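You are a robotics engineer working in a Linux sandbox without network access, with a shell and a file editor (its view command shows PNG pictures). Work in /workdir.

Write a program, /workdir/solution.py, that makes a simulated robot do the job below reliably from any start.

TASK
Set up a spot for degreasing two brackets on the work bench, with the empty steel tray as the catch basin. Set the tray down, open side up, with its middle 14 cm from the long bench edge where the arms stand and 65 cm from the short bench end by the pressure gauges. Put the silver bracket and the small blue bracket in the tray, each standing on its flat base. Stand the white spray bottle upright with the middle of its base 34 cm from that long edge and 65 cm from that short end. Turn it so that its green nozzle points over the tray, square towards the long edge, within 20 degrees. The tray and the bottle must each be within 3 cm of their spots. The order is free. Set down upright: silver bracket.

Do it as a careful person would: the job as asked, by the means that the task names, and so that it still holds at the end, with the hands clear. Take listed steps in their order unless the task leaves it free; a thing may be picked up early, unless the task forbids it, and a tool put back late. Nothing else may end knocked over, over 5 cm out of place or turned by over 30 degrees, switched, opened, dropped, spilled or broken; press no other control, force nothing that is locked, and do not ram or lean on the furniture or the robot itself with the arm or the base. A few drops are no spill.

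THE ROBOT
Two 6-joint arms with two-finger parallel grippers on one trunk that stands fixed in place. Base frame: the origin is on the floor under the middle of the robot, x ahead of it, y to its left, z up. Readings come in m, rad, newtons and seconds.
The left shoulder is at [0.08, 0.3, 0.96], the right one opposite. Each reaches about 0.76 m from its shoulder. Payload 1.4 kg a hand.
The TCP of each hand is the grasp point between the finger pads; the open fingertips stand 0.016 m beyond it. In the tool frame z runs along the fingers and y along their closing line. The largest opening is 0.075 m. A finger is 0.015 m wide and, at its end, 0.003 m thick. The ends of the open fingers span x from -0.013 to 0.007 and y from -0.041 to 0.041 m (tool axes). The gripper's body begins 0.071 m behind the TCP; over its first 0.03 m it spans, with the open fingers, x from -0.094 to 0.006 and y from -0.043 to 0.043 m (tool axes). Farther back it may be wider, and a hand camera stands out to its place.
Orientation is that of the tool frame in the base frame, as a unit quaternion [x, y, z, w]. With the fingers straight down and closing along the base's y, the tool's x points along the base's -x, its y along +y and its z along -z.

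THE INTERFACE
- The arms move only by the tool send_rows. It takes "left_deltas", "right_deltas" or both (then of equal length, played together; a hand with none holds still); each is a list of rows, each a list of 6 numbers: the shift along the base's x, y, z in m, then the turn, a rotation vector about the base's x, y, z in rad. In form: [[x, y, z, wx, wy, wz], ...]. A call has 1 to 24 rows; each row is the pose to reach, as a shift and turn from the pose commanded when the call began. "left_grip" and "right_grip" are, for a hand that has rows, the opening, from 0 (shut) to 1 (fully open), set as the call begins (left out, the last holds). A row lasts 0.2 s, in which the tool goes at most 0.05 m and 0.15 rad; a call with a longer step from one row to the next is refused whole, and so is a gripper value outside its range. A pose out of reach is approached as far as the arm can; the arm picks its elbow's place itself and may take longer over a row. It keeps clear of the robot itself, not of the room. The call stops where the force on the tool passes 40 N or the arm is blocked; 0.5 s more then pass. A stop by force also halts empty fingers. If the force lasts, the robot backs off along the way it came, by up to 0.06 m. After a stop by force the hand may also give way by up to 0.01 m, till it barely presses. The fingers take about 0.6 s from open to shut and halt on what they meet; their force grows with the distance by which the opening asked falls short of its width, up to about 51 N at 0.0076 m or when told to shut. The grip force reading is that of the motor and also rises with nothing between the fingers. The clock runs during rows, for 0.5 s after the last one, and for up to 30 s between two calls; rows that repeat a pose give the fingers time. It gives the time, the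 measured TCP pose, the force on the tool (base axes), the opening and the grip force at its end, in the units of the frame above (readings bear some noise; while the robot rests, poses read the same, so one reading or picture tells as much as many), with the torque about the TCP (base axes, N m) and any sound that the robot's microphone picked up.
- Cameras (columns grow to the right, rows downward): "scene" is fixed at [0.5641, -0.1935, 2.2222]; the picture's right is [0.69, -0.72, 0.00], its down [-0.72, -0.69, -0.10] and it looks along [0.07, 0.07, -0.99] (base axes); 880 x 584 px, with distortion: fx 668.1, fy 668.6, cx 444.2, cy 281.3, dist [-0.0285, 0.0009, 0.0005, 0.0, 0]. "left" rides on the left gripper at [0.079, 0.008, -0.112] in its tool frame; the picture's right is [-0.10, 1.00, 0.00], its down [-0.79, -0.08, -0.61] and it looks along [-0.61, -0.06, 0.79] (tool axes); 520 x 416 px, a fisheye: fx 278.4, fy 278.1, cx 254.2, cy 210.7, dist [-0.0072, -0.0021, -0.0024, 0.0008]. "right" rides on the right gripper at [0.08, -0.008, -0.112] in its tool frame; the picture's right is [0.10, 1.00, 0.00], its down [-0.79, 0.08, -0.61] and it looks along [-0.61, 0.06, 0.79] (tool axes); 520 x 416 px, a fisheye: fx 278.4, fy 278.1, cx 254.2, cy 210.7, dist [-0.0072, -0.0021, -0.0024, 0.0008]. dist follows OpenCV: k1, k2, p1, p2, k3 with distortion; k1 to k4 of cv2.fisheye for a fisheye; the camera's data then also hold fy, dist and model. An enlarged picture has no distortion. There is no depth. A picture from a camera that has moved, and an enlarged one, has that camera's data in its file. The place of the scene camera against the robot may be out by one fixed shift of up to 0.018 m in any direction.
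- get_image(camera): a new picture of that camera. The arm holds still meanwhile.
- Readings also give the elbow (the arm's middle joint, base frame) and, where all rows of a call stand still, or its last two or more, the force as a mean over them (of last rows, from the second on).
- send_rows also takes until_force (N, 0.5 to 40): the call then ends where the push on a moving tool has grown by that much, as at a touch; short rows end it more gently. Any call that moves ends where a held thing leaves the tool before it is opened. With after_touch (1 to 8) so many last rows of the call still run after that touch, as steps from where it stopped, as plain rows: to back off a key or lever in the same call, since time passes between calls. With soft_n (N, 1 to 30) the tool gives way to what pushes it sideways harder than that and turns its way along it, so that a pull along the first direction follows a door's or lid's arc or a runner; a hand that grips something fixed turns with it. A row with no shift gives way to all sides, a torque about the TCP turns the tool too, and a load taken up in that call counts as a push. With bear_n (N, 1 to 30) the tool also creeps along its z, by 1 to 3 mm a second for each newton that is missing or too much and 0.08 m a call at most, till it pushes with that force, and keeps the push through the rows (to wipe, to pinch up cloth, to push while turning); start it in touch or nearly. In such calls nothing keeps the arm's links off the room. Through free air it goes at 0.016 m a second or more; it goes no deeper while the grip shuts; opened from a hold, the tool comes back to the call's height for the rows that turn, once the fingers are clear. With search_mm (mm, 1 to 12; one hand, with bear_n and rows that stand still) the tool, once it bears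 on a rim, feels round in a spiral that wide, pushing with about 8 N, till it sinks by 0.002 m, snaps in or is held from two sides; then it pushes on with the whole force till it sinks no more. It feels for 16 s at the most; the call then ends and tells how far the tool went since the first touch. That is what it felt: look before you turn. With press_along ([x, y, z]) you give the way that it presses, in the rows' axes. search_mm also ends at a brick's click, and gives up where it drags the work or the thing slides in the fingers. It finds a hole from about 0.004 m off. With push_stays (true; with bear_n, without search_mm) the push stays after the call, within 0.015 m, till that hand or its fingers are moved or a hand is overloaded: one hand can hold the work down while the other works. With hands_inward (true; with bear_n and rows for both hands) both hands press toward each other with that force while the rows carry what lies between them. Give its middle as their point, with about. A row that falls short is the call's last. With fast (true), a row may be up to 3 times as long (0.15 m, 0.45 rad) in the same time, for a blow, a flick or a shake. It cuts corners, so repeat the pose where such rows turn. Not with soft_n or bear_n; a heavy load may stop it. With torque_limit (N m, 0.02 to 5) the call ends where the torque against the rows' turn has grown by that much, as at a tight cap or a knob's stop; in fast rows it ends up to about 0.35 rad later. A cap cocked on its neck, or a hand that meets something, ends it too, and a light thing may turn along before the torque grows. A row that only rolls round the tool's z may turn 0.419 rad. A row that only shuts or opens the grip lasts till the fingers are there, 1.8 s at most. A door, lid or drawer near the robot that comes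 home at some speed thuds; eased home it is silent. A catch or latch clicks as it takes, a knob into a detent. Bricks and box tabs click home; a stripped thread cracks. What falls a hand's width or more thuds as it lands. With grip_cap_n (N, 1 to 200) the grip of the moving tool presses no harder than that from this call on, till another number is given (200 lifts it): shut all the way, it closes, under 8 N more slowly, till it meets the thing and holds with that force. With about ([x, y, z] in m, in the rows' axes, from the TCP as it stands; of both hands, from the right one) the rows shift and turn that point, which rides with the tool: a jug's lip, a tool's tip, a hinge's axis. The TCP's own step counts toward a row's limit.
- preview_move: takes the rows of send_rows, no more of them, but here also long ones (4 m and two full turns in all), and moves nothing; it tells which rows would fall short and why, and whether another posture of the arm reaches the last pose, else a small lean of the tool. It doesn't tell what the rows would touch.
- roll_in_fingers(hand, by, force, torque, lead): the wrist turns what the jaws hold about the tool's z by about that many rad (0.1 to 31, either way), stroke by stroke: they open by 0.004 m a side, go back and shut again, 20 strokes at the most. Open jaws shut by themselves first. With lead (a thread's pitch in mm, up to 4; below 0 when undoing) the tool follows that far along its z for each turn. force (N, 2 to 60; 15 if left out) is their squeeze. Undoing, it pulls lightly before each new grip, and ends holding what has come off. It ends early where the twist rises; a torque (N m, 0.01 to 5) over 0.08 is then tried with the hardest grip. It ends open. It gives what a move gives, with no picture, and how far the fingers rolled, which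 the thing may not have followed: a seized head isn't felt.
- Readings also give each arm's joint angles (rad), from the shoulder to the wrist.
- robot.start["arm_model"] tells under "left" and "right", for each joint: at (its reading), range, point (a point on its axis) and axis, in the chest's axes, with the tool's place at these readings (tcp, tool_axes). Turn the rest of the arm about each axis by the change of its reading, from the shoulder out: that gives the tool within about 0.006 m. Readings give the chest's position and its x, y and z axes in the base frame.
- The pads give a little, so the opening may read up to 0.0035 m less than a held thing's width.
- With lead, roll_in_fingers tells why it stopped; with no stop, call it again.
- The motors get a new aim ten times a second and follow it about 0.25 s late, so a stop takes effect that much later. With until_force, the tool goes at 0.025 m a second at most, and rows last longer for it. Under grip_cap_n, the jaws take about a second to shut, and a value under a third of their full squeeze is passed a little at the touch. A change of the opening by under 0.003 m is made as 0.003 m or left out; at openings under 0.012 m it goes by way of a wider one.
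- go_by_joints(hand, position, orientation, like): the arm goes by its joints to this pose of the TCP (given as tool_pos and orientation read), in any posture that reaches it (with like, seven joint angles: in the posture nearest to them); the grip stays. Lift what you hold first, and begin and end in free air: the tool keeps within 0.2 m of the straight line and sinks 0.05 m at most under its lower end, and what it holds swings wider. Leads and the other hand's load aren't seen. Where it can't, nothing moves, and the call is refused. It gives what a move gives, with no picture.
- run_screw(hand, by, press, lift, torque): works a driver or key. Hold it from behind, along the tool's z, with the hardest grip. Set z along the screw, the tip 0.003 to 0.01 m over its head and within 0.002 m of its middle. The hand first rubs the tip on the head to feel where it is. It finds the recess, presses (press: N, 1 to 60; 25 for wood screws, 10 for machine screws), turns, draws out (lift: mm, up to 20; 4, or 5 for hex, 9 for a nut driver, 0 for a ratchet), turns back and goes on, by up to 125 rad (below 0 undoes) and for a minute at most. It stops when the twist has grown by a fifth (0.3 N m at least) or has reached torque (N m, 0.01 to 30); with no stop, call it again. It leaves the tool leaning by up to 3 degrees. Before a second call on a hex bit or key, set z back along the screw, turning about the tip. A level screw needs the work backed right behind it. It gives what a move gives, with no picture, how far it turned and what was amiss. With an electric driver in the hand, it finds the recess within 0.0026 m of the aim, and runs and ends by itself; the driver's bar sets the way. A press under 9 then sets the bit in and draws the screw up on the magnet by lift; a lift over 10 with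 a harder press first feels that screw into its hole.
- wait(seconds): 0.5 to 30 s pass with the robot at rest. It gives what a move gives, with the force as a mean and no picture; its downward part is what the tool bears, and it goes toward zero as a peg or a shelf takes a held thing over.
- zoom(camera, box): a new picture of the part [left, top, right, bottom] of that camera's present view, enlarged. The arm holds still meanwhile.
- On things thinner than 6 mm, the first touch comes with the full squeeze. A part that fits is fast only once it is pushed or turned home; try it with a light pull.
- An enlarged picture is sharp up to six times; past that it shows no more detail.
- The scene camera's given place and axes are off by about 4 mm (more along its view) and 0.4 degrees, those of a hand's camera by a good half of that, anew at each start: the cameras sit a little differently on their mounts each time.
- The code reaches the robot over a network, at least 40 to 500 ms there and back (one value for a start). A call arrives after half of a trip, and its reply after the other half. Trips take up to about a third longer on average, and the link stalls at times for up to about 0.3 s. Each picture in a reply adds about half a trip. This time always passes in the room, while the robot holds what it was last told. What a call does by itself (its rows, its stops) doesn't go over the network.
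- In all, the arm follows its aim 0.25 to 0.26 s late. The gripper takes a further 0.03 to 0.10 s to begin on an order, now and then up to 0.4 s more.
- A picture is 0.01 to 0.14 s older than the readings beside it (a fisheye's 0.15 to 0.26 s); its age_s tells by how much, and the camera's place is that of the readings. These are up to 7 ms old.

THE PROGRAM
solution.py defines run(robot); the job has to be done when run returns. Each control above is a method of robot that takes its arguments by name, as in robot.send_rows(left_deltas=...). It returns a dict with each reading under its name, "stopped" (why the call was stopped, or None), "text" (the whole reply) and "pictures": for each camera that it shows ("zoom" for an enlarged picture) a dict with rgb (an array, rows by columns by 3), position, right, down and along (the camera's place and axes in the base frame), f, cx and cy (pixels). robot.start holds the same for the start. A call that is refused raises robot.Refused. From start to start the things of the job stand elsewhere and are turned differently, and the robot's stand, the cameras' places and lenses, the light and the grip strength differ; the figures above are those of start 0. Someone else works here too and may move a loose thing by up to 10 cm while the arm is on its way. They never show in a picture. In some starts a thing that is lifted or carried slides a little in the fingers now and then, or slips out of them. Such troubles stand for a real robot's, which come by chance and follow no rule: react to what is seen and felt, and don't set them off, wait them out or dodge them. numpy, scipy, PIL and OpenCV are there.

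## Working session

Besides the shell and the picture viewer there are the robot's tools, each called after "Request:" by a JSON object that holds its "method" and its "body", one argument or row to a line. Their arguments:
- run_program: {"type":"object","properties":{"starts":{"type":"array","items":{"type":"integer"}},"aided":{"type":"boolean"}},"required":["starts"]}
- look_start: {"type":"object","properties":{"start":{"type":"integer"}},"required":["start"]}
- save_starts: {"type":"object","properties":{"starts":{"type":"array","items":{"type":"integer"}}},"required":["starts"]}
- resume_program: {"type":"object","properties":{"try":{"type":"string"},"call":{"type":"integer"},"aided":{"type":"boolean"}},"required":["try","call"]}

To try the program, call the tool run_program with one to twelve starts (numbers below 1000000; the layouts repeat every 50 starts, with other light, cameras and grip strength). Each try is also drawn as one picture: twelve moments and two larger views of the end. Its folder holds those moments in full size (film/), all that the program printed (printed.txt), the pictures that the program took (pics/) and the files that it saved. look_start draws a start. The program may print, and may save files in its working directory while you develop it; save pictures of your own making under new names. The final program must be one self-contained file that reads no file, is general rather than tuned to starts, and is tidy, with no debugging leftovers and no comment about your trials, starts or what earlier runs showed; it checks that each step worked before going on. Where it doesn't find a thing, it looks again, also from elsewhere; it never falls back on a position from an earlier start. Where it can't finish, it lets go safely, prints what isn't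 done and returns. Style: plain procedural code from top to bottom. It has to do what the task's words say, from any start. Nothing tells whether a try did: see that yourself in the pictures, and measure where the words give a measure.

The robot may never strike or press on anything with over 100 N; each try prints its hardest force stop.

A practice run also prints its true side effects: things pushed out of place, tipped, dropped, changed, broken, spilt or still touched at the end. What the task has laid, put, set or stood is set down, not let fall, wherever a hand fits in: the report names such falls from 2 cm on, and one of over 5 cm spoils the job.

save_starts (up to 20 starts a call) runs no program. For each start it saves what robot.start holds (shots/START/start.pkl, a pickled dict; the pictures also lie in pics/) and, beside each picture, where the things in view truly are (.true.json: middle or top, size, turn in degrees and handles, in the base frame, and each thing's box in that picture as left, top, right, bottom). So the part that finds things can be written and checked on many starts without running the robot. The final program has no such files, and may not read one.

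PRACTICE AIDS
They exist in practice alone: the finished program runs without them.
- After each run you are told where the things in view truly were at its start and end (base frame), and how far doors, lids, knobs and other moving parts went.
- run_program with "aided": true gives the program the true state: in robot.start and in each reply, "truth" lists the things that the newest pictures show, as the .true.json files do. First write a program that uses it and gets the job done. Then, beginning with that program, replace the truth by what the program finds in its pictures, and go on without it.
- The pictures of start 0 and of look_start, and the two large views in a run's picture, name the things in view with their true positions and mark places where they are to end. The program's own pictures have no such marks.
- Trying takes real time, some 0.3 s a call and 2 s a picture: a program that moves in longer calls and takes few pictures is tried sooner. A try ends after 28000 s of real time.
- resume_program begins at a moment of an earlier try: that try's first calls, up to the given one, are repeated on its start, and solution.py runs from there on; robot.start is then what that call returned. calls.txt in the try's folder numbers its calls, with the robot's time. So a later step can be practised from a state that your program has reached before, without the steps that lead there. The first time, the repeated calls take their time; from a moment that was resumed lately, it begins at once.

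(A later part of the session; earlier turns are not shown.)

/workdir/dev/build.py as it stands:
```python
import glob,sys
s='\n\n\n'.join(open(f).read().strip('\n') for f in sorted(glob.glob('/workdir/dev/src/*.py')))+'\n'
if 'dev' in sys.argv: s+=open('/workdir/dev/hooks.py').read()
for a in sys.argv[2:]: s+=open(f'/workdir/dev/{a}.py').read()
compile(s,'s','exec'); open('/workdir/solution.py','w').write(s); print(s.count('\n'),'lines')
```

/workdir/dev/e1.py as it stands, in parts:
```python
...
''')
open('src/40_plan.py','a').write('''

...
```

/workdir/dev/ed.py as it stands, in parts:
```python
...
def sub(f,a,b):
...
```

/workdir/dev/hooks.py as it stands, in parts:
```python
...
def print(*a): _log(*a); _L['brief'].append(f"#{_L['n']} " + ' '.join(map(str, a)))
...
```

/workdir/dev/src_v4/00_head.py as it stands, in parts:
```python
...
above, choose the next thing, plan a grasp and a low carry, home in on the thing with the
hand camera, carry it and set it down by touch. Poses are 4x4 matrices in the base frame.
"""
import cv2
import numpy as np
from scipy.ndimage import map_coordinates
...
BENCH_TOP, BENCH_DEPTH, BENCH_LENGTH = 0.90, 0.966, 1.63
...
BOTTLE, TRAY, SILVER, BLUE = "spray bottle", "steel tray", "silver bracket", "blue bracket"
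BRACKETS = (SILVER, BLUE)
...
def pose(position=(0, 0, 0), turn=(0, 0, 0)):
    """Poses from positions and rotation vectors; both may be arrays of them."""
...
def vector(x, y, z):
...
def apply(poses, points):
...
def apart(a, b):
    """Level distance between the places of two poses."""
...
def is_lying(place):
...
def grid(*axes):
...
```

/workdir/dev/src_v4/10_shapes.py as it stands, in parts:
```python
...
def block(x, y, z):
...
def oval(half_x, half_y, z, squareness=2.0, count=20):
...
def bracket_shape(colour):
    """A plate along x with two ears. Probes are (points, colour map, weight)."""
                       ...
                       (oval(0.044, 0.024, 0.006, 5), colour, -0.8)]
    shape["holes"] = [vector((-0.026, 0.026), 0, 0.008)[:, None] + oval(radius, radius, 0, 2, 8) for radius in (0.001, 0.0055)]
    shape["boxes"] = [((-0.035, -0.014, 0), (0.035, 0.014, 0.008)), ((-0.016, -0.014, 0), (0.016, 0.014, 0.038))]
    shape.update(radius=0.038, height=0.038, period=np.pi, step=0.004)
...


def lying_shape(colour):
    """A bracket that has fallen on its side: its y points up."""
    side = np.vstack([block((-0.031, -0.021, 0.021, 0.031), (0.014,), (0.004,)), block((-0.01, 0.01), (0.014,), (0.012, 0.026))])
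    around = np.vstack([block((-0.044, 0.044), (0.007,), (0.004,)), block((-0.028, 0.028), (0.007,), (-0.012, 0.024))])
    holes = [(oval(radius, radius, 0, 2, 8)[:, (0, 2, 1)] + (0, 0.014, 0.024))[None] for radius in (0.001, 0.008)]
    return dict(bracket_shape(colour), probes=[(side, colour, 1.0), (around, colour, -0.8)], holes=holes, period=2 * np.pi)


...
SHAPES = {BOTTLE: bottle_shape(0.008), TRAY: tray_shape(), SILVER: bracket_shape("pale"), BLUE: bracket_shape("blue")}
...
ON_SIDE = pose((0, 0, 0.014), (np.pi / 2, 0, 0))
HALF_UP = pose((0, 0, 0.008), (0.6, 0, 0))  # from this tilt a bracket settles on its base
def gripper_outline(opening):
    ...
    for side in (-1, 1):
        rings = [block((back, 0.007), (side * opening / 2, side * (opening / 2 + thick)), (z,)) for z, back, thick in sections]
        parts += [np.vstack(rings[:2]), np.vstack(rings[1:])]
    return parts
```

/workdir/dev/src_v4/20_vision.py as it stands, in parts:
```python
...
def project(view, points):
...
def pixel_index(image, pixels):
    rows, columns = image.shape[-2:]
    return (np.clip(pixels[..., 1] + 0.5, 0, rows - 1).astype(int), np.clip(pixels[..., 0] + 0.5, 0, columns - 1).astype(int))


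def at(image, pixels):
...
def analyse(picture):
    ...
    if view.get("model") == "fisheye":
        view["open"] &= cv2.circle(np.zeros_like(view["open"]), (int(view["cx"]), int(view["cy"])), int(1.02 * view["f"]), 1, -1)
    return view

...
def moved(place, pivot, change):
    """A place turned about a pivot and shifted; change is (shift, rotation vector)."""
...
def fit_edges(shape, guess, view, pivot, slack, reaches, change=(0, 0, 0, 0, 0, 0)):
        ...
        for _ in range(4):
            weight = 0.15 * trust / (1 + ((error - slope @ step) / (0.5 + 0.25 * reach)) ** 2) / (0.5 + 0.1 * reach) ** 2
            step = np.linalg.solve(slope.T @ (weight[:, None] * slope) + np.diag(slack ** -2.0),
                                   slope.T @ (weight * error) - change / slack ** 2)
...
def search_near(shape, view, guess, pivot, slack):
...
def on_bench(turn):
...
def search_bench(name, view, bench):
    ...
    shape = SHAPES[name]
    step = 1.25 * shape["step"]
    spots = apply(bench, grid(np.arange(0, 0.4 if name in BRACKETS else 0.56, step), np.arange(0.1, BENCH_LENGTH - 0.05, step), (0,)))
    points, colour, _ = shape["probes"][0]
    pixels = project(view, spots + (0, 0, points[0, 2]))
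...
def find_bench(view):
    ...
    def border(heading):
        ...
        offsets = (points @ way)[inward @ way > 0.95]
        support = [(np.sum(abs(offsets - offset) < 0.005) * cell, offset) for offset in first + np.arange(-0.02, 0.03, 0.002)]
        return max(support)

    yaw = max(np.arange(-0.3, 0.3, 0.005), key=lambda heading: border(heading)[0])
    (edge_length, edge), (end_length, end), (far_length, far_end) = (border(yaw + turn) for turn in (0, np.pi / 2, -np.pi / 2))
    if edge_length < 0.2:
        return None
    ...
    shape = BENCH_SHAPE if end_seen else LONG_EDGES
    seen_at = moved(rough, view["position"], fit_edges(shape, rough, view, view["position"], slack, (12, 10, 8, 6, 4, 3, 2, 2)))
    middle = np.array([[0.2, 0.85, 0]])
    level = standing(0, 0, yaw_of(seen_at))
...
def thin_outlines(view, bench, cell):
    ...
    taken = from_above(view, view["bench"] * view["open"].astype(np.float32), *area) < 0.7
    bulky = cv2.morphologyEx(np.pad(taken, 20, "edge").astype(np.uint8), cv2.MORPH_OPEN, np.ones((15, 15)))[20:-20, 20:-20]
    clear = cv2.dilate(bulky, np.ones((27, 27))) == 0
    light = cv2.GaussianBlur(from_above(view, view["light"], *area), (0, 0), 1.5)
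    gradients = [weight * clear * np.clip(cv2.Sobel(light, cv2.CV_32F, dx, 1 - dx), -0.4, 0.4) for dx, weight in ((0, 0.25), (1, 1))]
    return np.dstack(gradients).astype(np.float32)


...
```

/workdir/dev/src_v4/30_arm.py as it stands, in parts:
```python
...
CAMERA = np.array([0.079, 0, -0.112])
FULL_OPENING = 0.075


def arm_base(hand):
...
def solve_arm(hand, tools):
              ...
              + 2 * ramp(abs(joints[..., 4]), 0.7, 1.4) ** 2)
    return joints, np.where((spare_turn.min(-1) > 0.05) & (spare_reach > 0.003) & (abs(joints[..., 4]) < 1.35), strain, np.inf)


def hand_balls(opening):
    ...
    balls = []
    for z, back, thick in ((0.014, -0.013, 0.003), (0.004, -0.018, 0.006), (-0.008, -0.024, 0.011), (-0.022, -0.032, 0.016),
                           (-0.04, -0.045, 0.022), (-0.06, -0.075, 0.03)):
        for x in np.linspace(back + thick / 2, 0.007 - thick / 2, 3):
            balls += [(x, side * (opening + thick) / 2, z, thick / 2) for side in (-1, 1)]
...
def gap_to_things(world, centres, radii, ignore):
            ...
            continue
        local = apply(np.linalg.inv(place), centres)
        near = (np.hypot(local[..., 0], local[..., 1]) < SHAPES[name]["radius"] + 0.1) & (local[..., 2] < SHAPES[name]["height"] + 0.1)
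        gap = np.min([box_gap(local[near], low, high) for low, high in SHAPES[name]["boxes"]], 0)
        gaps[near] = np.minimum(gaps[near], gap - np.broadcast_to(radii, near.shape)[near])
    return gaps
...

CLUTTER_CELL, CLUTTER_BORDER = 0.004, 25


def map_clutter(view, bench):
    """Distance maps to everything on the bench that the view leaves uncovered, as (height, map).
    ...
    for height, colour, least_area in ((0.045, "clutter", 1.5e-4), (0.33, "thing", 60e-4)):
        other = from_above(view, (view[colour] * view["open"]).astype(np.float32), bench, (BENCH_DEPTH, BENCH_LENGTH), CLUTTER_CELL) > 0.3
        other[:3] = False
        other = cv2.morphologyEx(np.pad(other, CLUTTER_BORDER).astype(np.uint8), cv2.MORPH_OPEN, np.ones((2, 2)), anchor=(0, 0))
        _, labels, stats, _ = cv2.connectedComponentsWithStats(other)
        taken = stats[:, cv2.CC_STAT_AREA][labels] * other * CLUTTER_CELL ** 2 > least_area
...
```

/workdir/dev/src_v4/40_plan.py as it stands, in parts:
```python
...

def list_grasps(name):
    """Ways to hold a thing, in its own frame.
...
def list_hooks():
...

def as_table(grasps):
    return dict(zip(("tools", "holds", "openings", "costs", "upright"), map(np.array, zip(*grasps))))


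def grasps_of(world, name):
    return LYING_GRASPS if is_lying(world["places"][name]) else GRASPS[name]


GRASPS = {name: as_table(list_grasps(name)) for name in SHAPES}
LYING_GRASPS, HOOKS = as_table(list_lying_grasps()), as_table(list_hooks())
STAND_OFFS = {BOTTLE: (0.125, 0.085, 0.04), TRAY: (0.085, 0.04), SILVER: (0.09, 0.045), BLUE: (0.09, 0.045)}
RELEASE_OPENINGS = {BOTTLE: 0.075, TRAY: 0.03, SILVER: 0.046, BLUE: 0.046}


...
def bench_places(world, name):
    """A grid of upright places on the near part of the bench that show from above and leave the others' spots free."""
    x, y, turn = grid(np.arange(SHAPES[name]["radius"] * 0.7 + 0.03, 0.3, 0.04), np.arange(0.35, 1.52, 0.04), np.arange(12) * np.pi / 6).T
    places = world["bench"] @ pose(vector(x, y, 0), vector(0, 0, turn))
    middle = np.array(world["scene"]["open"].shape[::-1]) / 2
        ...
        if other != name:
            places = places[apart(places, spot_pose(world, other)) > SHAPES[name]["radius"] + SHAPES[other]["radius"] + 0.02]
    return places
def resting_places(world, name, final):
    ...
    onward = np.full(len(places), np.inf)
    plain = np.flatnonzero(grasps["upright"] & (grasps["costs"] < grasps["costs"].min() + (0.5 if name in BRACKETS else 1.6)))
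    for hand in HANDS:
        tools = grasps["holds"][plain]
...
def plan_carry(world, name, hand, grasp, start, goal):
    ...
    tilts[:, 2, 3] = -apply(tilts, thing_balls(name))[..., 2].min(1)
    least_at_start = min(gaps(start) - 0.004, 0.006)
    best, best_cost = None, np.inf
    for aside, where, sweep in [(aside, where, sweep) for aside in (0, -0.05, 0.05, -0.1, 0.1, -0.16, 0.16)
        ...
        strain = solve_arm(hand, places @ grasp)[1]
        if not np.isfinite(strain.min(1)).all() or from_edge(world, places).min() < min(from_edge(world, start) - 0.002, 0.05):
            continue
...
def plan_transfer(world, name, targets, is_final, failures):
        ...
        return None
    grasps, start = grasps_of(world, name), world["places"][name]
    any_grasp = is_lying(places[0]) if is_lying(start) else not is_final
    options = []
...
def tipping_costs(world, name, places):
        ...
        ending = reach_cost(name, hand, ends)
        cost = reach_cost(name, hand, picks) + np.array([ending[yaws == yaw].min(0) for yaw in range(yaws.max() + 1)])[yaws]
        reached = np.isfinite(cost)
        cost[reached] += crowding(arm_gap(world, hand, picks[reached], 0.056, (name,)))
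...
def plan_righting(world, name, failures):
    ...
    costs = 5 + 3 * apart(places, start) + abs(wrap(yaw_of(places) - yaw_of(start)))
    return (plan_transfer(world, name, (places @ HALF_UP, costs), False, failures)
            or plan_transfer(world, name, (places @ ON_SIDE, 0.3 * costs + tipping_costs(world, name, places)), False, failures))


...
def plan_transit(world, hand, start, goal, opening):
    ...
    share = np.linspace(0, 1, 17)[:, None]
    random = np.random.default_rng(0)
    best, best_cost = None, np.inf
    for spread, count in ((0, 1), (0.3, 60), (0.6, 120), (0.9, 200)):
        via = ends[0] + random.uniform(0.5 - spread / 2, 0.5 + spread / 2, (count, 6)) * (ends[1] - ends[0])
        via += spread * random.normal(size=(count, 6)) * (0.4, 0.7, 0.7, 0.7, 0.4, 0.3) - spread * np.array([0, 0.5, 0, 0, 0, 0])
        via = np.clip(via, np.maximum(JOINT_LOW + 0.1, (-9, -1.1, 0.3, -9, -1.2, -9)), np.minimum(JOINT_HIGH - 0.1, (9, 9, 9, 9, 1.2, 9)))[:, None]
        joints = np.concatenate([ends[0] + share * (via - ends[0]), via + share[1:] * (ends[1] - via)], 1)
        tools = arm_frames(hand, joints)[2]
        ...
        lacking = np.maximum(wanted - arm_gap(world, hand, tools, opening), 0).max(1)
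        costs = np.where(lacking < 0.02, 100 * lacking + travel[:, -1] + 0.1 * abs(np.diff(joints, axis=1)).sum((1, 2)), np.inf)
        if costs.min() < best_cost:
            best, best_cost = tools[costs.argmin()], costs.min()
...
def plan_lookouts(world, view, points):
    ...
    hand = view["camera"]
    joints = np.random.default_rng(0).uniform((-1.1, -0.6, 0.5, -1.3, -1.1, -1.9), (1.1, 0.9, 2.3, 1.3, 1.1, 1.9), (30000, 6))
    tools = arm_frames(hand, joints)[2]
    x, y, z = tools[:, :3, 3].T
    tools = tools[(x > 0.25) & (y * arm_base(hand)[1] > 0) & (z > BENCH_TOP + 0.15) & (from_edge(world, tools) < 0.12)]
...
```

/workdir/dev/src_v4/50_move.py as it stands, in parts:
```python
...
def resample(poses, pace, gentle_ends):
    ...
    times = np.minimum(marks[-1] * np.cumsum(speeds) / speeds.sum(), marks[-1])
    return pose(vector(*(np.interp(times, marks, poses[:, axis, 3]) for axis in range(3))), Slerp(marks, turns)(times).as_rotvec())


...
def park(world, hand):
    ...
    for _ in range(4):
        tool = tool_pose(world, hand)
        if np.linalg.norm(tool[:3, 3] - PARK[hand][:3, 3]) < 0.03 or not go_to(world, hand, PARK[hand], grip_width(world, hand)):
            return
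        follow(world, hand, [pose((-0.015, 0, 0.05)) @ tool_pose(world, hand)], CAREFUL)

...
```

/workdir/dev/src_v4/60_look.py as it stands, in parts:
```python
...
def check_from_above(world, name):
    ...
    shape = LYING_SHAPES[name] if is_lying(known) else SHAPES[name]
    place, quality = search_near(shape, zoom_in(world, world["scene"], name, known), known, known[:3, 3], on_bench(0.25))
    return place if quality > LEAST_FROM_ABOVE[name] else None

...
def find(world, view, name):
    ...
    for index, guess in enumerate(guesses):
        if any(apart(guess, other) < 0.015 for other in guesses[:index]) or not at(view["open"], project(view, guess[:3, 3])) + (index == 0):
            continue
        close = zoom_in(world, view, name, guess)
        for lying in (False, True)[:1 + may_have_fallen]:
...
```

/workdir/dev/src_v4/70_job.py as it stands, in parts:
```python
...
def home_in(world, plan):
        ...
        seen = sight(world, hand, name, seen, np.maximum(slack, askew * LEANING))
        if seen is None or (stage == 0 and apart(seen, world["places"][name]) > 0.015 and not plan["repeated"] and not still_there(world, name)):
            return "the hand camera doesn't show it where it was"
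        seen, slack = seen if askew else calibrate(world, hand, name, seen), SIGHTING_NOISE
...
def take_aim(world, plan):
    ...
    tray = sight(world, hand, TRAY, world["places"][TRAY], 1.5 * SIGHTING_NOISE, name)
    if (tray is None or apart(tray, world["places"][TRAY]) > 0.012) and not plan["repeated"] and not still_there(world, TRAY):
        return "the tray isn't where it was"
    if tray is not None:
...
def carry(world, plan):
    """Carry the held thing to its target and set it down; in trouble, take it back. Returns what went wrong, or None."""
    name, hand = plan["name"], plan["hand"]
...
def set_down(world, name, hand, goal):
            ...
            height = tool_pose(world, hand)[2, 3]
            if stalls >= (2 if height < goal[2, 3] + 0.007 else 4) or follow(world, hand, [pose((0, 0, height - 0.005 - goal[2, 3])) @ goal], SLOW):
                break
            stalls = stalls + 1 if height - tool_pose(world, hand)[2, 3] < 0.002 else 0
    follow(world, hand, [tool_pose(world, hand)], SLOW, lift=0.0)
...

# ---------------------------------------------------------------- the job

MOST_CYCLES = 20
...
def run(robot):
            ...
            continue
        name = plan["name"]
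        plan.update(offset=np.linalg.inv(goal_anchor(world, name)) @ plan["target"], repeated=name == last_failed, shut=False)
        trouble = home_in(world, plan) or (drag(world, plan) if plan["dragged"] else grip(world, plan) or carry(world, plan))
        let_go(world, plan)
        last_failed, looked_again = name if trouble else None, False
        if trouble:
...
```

```bash
cd /workdir/dev; python - <<'E'
from ed import *
sub('10','''    shape["holes"] = [vector((-0.026, 0.026), 0, 0.008)[:, None] + oval(radius, radius, 0, 2, 8) for radius in (0.001, 0.0055)]
''','''    holes = vector((-0.026, 0.026), 0, 0.008)
    shape["holes"] = [holes[:, None] + oval(radius, radius, 0, 2, 8) for radius in (0.001, 0.0055)]
''')
sub('10','''    side = np.vstack([block((-0.031, -0.021, 0.021, 0.031), (0.014,), (0.004,)), block((-0.01, 0.01), (0.014,), (0.012, 0.026))])
''','''    side = np.vstack([block((-0.031, -0.021, 0.021, 0.031), (0.014,), (0.004,)),
                      block((-0.01, 0.01), (0.014,), (0.012, 0.026))])
''')
sub('10','''    return dict(bracket_shape(colour), probes=[(side, colour, 1.0), (around, colour, -0.8)], holes=holes, period=2 * np.pi)
''','''    probes = [(side, colour, 1.0), (around, colour, -0.8)]
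    return dict(bracket_shape(colour), probes=probes, holes=holes, period=2 * np.pi)
''')
sub('10','''        rings = [block((back, 0.007), (side * opening / 2, side * (opening / 2 + thick)), (z,)) for z, back, thick in sections]
''','''        pad = side * opening / 2
        rings = [block((back, 0.007), (pad, pad + side * thick), (z,)) for z, back, thick in sections]
''')
sub('20','''    return (np.clip(pixels[..., 1] + 0.5, 0, rows - 1).astype(int), np.clip(pixels[..., 0] + 0.5, 0, columns - 1).astype(int))
''','''    return (np.clip(pixels[..., 1] + 0.5, 0, rows - 1).astype(int),
            np.clip(pixels[..., 0] + 0.5, 0, columns - 1).astype(int))
''')
sub('20','''        view["open"] &= cv2.circle(np.zeros_like(view["open"]), (int(view["cx"]), int(view["cy"])), int(1.02 * view["f"]), 1, -1)
''','''        middle = int(view["cx"]), int(view["cy"])
        view["open"] &= cv2.circle(np.zeros_like(view["open"]), middle, int(1.02 * view["f"]), 1, -1)
''')
sub('20','''            weight = 0.15 * trust / (1 + ((error - slope @ step) / (0.5 + 0.25 * reach)) ** 2) / (0.5 + 0.1 * reach) ** 2
''','''            misfit = (error - slope @ step) / (0.5 + 0.25 * reach)
            weight = 0.15 * trust / (1 + misfit ** 2) / (0.5 + 0.1 * reach) ** 2
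''')
sub('20','''    step = 1.25 * shape["step"]
    spots = apply(bench, grid(np.arange(0, 0.4 if name in BRACKETS else 0.56, step), np.arange(0.1, BENCH_LENGTH - 0.05, step), (0,)))
''','''    step, depth = 1.25 * shape["step"], 0.4 if name in BRACKETS else 0.56
    spots = apply(bench, grid(np.arange(0, depth, step), np.arange(0.1, BENCH_LENGTH - 0.05, step), (0,)))
''')
sub('20','''        support = [(np.sum(abs(offsets - offset) < 0.005) * cell, offset) for offset in first + np.arange(-0.02, 0.03, 0.002)]
        return max(support)
''','''        return max((np.sum(abs(offsets - offset) < 0.005) * cell, offset)
                   for offset in first + np.arange(-0.02, 0.03, 0.002))
''')
sub('20','''    (edge_length, edge), (end_length, end), (far_length, far_end) = (border(yaw + turn) for turn in (0, np.pi / 2, -np.pi / 2))
''','''    edge_length, edge = border(yaw)
    end_length, end = border(yaw + np.pi / 2)
    far_length, far_end = border(yaw - np.pi / 2)
''')
sub('20','''    seen_at = moved(rough, view["position"], fit_edges(shape, rough, view, view["position"], slack, (12, 10, 8, 6, 4, 3, 2, 2)))
''','''    change = fit_edges(shape, rough, view, view["position"], slack, (12, 10, 8, 6, 4, 3, 2, 2))
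    seen_at = moved(rough, view["position"], change)
''')
sub('20','''    bulky = cv2.morphologyEx(np.pad(taken, 20, "edge").astype(np.uint8), cv2.MORPH_OPEN, np.ones((15, 15)))[20:-20, 20:-20]
    clear = cv2.dilate(bulky, np.ones((27, 27))) == 0
''','''    bulky = cv2.morphologyEx(np.pad(taken, 20, "edge").astype(np.uint8), cv2.MORPH_OPEN, np.ones((15, 15)))
    clear = cv2.dilate(bulky[20:-20, 20:-20], np.ones((27, 27))) == 0
''')
sub('20','''    gradients = [weight * clear * np.clip(cv2.Sobel(light, cv2.CV_32F, dx, 1 - dx), -0.4, 0.4) for dx, weight in ((0, 0.25), (1, 1))]
''','''    gradients = [weight * clear * np.clip(cv2.Sobel(light, cv2.CV_32F, dx, 1 - dx), -0.4, 0.4)
                 for dx, weight in ((0, 0.25), (1, 1))]
''')
sub('30','''    return joints, np.where((spare_turn.min(-1) > 0.05) & (spare_reach > 0.003) & (abs(joints[..., 4]) < 1.35), strain, np.inf)
''','''    reached = (spare_turn.min(-1) > 0.05) & (spare_reach > 0.003) & (abs(joints[..., 4]) < 1.35)
    return joints, np.where(reached, strain, np.inf)
''')
sub('30','''    for z, back, thick in ((0.014, -0.013, 0.003), (0.004, -0.018, 0.006), (-0.008, -0.024, 0.011), (-0.022, -0.032, 0.016),
                           (-0.04, -0.045, 0.022), (-0.06, -0.075, 0.03)):
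''','''    for z, back, thick in ((0.014, -0.013, 0.003), (0.004, -0.018, 0.006), (-0.008, -0.024, 0.011),
                           (-0.022, -0.032, 0.016), (-0.04, -0.045, 0.022), (-0.06, -0.075, 0.03)):
''')
sub('30','''        local = apply(np.linalg.inv(place), centres)
        near = (np.hypot(local[..., 0], local[..., 1]) < SHAPES[name]["radius"] + 0.1) & (local[..., 2] < SHAPES[name]["height"] + 0.1)
        gap = np.min([box_gap(local[near], low, high) for low, high in SHAPES[name]["boxes"]], 0)
''','''        shape, local = SHAPES[name], apply(np.linalg.inv(place), centres)
        near = (np.linalg.norm(local[..., :2], axis=-1) < shape["radius"] + 0.1) & (local[..., 2] < shape["height"] + 0.1)
        gap = np.min([box_gap(local[near], low, high) for low, high in shape["boxes"]], 0)
''')
sub('30','''        near = (np.linalg.norm(local[..., :2], axis=-1) < shape["radius"] + 0.1) & (local[..., 2] < shape["height"] + 0.1)
''','''        near = np.hypot(local[..., 0], local[..., 1]) < shape["radius"] + 0.1
        near &= local[..., 2] < shape["height"] + 0.1
''')
sub('30','''        other = from_above(view, (view[colour] * view["open"]).astype(np.float32), bench, (BENCH_DEPTH, BENCH_LENGTH), CLUTTER_CELL) > 0.3
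        other[:3] = False
        other = cv2.morphologyEx(np.pad(other, CLUTTER_BORDER).astype(np.uint8), cv2.MORPH_OPEN, np.ones((2, 2)), anchor=(0, 0))
''','''        shown = (view[colour] * view["open"]).astype(np.float32)
        other = from_above(view, shown, bench, (BENCH_DEPTH, BENCH_LENGTH), CLUTTER_CELL) > 0.3
        other[:3] = False
        other = np.pad(other, CLUTTER_BORDER).astype(np.uint8)
        other = cv2.morphologyEx(other, cv2.MORPH_OPEN, np.ones((2, 2)), anchor=(0, 0))
''')
sub('30','''CLUTTER_CELL, CLUTTER_BORDER = 0.004, 25


def map_clutter''','''def map_clutter''')
sub('30','''FULL_OPENING = 0.075
''','''FULL_OPENING = 0.075
CLUTTER_CELL, CLUTTER_BORDER = 0.004, 25
''')

s=open('src/40_plan.py').read()
i=s.index('def list_grasps(name):'); j=s.index('def as_table(')
s=s[:i]+'''def bottle_grasps():
    """Level fingers round the bottle's neck, from the front."""
    grasps = []
    for pitch, skew in grid(np.radians((88, 94, 100, 106)), np.radians((-10, 0, 10))):
        tool = pose((0.004, 0, 0.2)) @ leaning(np.pi + skew, pitch)
        grasps.append((tool, tool, FULL_OPENING, 0.3 * abs(pitch - 1.64) + 8 * abs(skew), True))
    return grasps


def tray_grasps():
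    """Pinches on the tray's walls."""
    walls = [((along, side * 0.0598), 0.0, 0.3 + 20 * abs(along)) for side in (-1, 1)
             for along in (-0.06, -0.03, 0, 0.03, 0.06)]
    walls += [((side * 0.0972, along), np.pi / 2, 1.5 + 30 * abs(along)) for side in (-1, 1)
              for along in (-0.034, -0.027, -0.014, 0, 0.014, 0.027, 0.034)]
    pitches = np.radians((-24, -12, 0, 12, 24, 35, 44, 50, 54, 57))
    grasps = []
    for spot, heading, cost in walls:
        for flip, pitch, opening in grid((0, np.pi), pitches, (0.036, 0.024)):
            tool = pinch(spot, np.interp(pitch, (0.87, 1.0), (0.007, 0.011)), leaning(heading + flip, pitch), opening)
            grasps.append((tool, tool, opening, cost + 0.8 * (pitch - 0.2) ** 2 + 80 * (0.036 - opening), True))
    return grasps


def bracket_grasps():
    """Pinches across a bracket's ears."""
    pitches = np.radians((-36, -24, -12, 0, 12, 24, 35, 45, 52, 57))
    skews, leans = np.radians((-40, -25, -10, 0, 10, 25, 40)), np.radians((-24, -16, -8, 0, 8, 16, 24))
    grasps = []
    for flip, pitch, skew, lean, opening in grid((0, np.pi), pitches, skews, leans, (0.052, 0.068)):
        if (opening < 0.06 and max(abs(skew), abs(lean)) > 0.2) or (abs(skew) > 0.5 and abs(lean) > 0.2):
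            continue
        tool = pinch((0, 0), 0.009, leaning(flip + skew, pitch, lean), opening)
        cost = 0.8 * (pitch - 0.2) ** 2 + 5 * abs(skew) + 12 * abs(lean)
        cost += 4 * (abs(skew) > 0.5) + 4 * (abs(lean) > 0.35)
        turned = skew if abs(skew) < 0.5 else 0.0
        grasps.append((tool, pose(turn=(0, 0, -turned)) @ tool, opening, cost, abs(lean) < 0.2))
    return grasps


def lying_grasps():
    """Ways to hold a fallen bracket: by the rim of its upper ear to tip it up, or across to shift it."""
    grasps = []
    for side, slant in grid((-1, 1), np.radians((12, 22, 32, 42, 50, 56, 65, 75, 85))):
        turn = leaning(-side * np.pi / 2, side * (np.pi / 2 - slant))
        tool = pose((0, 0.011, 0.024)) @ turn @ pose((0.004, 0, -0.006))
        grasps.append((tool, tool, 0.056, 0.0, True))
    middle = np.linalg.inv(ON_SIDE) @ pose((0, -0.019, -0.003))
    return grasps + [(middle @ tool, middle @ hold, FULL_OPENING, cost + 3, False)
                     for tool, hold, opening, cost, _ in bracket_grasps() if opening > 0.06]


def tray_hooks():
    """Fingertips just over the inside of one of the tray's long walls. Rolled on its side, the hand reaches farther."""
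    slants = np.radians(((44, 0), (52, 0), (52, -90), (52, 90), (57, -90), (57, 90), (62, -90), (62, 90)))
    hooks = []
    for side, along, skew in grid((-1, 1), np.linspace(-0.07, 0.07, 5), np.radians((-30, -15, 0, 15, 30))):
        for pitch, roll in slants:
            turn = leaning(skew - side * np.pi / 2, pitch) @ pose(turn=(0, 0, roll))
            tool = pinch((along, side * 0.046), 0.027, turn, 0.016)
            cost = 10 * abs(along) + 2 * abs(skew) + 8 * (pitch - 0.7) + 0.5 * abs(roll)
            hooks.append((tool, tool, 0.016, cost, False))
    return hooks


'''+s[j:]
open('src/40_plan.py','w').write(s)
sub('40','''def as_table(grasps):
    return dict(zip(("tools", "holds", "openings", "costs", "upright"), map(np.array, zip(*grasps))))


def grasps_of(world, name):
    return LYING_GRASPS if is_lying(world["places"][name]) else GRASPS[name]


GRASPS = {name: as_table(list_grasps(name)) for name in SHAPES}
LYING_GRASPS, HOOKS = as_table(list_lying_grasps()), as_table(list_hooks())
''','''def as_table(grasps):
    """Columns of ways to hold a thing, in its own frame.

    Each has the tool's pose before and after the shutting fingers have turned the thing,
    the opening, a cost, and whether the thing can be set down upright from it.
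    """
    return dict(zip(("tools", "holds", "openings", "costs", "upright"), map(np.array, zip(*grasps))))


GRASPS = {BOTTLE: as_table(bottle_grasps()), TRAY: as_table(tray_grasps())}
GRASPS.update(dict.fromkeys(BRACKETS, as_table(bracket_grasps())))
LYING_GRASPS, HOOKS = as_table(lying_grasps()), as_table(tray_hooks())
''')
sub('40','''    grasps, start = grasps_of(world, name), world["places"][name]
''','''    start = world["places"][name]
    grasps = LYING_GRASPS if is_lying(start) else GRASPS[name]
''')
sub('40','''    x, y, turn = grid(np.arange(SHAPES[name]["radius"] * 0.7 + 0.03, 0.3, 0.04), np.arange(0.35, 1.52, 0.04), np.arange(12) * np.pi / 6).T
''','''    radius = SHAPES[name]["radius"]
    depths, lengths = np.arange(0.7 * radius + 0.03, 0.3, 0.04), np.arange(0.35, 1.52, 0.04)
    x, y, turn = grid(depths, lengths, np.arange(12) * np.pi / 6).T
''')
sub('40','''> SHAPES[name]["radius"] + SHAPES[other]["radius"] + 0.02]''','''> radius + SHAPES[other]["radius"] + 0.02]''')
sub('40','''    plain = np.flatnonzero(grasps["upright"] & (grasps["costs"] < grasps["costs"].min() + (0.5 if name in BRACKETS else 1.6)))
''','''    dearest = grasps["costs"].min() + (0.5 if name in BRACKETS else 1.6)
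    plain = np.flatnonzero(grasps["upright"] & (grasps["costs"] < dearest))
''')
sub('40','''    least_at_start = min(gaps(start) - 0.004, 0.006)
''','''    least_at_start, least_from_edge = min(gaps(start) - 0.004, 0.006), min(from_edge(world, start) - 0.002, 0.05)
''')
sub('40','''from_edge(world, places).min() < min(from_edge(world, start) - 0.002, 0.05):''','''from_edge(world, places).min() < least_from_edge:''')
sub('40','''        cost = reach_cost(name, hand, picks) + np.array([ending[yaws == yaw].min(0) for yaw in range(yaws.max() + 1)])[yaws]
''','''        best_ending = np.array([ending[yaws == yaw].min(0) for yaw in range(yaws.max() + 1)])
        cost = reach_cost(name, hand, picks) + best_ending[yaws]
''')
sub('40','''    return (plan_transfer(world, name, (places @ HALF_UP, costs), False, failures)
            or plan_transfer(world, name, (places @ ON_SIDE, 0.3 * costs + tipping_costs(world, name, places)), False, failures))
''','''    plan = plan_transfer(world, name, (places @ HALF_UP, costs), False, failures)
    if plan is None:
        costs = 0.3 * costs + tipping_costs(world, name, places)
        plan = plan_transfer(world, name, (places @ ON_SIDE, costs), False, failures)
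    return plan
''')
sub('40','''    random = np.random.default_rng(0)
''','''    random = np.random.default_rng(0)
    low = np.maximum(JOINT_LOW + 0.1, (-9, -1.1, 0.3, -9, -1.2, -9))
    high = np.minimum(JOINT_HIGH - 0.1, (9, 9, 9, 9, 1.2, 9))
''')
sub('40','''        via += spread * random.normal(size=(count, 6)) * (0.4, 0.7, 0.7, 0.7, 0.4, 0.3) - spread * np.array([0, 0.5, 0, 0, 0, 0])
        via = np.clip(via, np.maximum(JOINT_LOW + 0.1, (-9, -1.1, 0.3, -9, -1.2, -9)), np.minimum(JOINT_HIGH - 0.1, (9, 9, 9, 9, 1.2, 9)))[:, None]
''','''        via += spread * random.normal((0, -0.5, 0, 0, 0, 0), (0.4, 0.7, 0.7, 0.7, 0.4, 0.3), (count, 6))
        via = np.clip(via, low, high)[:, None]
''')
sub('40','''        costs = np.where(lacking < 0.02, 100 * lacking + travel[:, -1] + 0.1 * abs(np.diff(joints, axis=1)).sum((1, 2)), np.inf)
''','''        costs = 100 * lacking + travel[:, -1] + 0.1 * abs(np.diff(joints, axis=1)).sum((1, 2))
        costs[lacking >= 0.02] = np.inf
''')
sub('40','''    joints = np.random.default_rng(0).uniform((-1.1, -0.6, 0.5, -1.3, -1.1, -1.9), (1.1, 0.9, 2.3, 1.3, 1.1, 1.9), (30000, 6))
    tools = arm_frames(hand, joints)[2]
''','''    low, high = (-1.1, -0.6, 0.5, -1.3, -1.1, -1.9), (1.1, 0.9, 2.3, 1.3, 1.1, 1.9)
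    tools = arm_frames(hand, np.random.default_rng(0).uniform(low, high, (30000, 6)))[2]
''')
sub('50','''    return pose(vector(*(np.interp(times, marks, poses[:, axis, 3]) for axis in range(3))), Slerp(marks, turns)(times).as_rotvec())
''','''    positions = vector(*(np.interp(times, marks, poses[:, axis, 3]) for axis in range(3)))
    return pose(positions, Slerp(marks, turns)(times).as_rotvec())
''')
sub('50','''        tool = tool_pose(world, hand)
        if np.linalg.norm(tool[:3, 3] - PARK[hand][:3, 3]) < 0.03 or not go_to(world, hand, PARK[hand], grip_width(world, hand)):
            return
''','''        parked = np.linalg.norm((tool_pose(world, hand) - PARK[hand])[:3, 3]) < 0.03
        if parked or not go_to(world, hand, PARK[hand], grip_width(world, hand)):
            return
''')
sub('60','''    place, quality = search_near(shape, zoom_in(world, world["scene"], name, known), known, known[:3, 3], on_bench(0.25))
''','''    close = zoom_in(world, world["scene"], name, known)
    place, quality = search_near(shape, close, known, known[:3, 3], on_bench(0.25))
''')
sub('60','''        if any(apart(guess, other) < 0.015 for other in guesses[:index]) or not at(view["open"], project(view, guess[:3, 3])) + (index == 0):
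            continue
''','''        checked = any(apart(guess, other) < 0.015 for other in guesses[:index])
        hidden = index > 0 and not at(view["open"], project(view, guess[:3, 3]))
        if checked or hidden:
            continue
''')
sub('70','''        if seen is None or (stage == 0 and apart(seen, world["places"][name]) > 0.015 and not plan["repeated"] and not still_there(world, name)):
            return''','''        surprising = seen is not None and stage == 0 and apart(seen, world["places"][name]) > 0.015
        if seen is None or (surprising and not plan["repeated"] and not still_there(world, name)):
            return''')
sub('70','''    if (tray is None or apart(tray, world["places"][TRAY]) > 0.012) and not plan["repeated"] and not still_there(world, TRAY):
''','''    surprising = tray is None or apart(tray, world["places"][TRAY]) > 0.012
    if surprising and not plan["repeated"] and not still_there(world, TRAY):
''')
sub('70','''    """Carry the held thing to its target and set it down; in trouble, take it back. Returns what went wrong, or None."""''','''    """Carry the held thing to its target, or back in trouble, and set it down. Returns what went wrong, or None."""''')
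sub('70','''            if stalls >= (2 if height < goal[2, 3] + 0.007 else 4) or follow(world, hand, [pose((0, 0, height - 0.005 - goal[2, 3])) @ goal], SLOW):
                break
''','''            borne = stalls >= (2 if height < goal[2, 3] + 0.007 else 4)
            if borne or follow(world, hand, [pose((0, 0, height - 0.005 - goal[2, 3])) @ goal], SLOW):
                break
''')
sub('70','''        name = plan["name"]
        plan.update(offset=np.linalg.inv(goal_anchor(world, name)) @ plan["target"], repeated=name == last_failed, shut=False)
        trouble = home_in(world, plan) or (drag(world, plan) if plan["dragged"] else grip(world, plan) or carry(world, plan))
        let_go(world, plan)
''','''        name = plan["name"]
        trouble = carry_out(world, dict(plan, repeated=name == last_failed))
''')
sub('70','''# ---------------------------------------------------------------- the job
''','''def carry_out(world, plan):
    """Move one thing as planned and clear the hand. Returns what went wrong, or None."""
    plan.update(offset=np.linalg.inv(goal_anchor(world, plan["name"])) @ plan["target"], shut=False)
    trouble = home_in(world, plan)
    if not trouble:
        trouble = drag(world, plan) if plan["dragged"] else grip(world, plan) or carry(world, plan)
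    let_go(world, plan)
    return trouble


# ---------------------------------------------------------------- the job
''')
sub('00','''hand camera, carry it and set it down by touch. Poses are 4x4 matrices in the base frame.
''','''hand camera, carry it and set it down by touch. Poses are 4x4 matrices in the base frame.
The dict "world" holds what is known so far: the bench, the places of the things, the maps
of everything else, the latest readings and how these are misread.
''')
E
awk 'length>120 {print FILENAME":"FNR": "$0}' src/*.py; python - <<'E'
import glob,numpy as np
def ld(d):
    g={}; exec(''.join(open(f).read() for f in sorted(glob.glob(d+'/*.py'))),g); return g
a,b=ld('/workdir/dev/src_v4'),ld('/workdir/dev/src')
for n in a['GRASPS']:
    for k in a['GRASPS'][n]: assert np.allclose(a['GRASPS'][n][k],b['GRASPS'][n][k]),(n,k)
for T in ('LYING_GRASPS','HOOKS'):
    for k in a[T]: assert np.allclose(a[T][k],b[T][k])
assert all(np.allclose(x,y) for x,y in zip(a['gripper_outline'](.03),b['gripper_outline'](.03)))
print('same')
E
python build.py dev
```

```text
same
1825 lines
```

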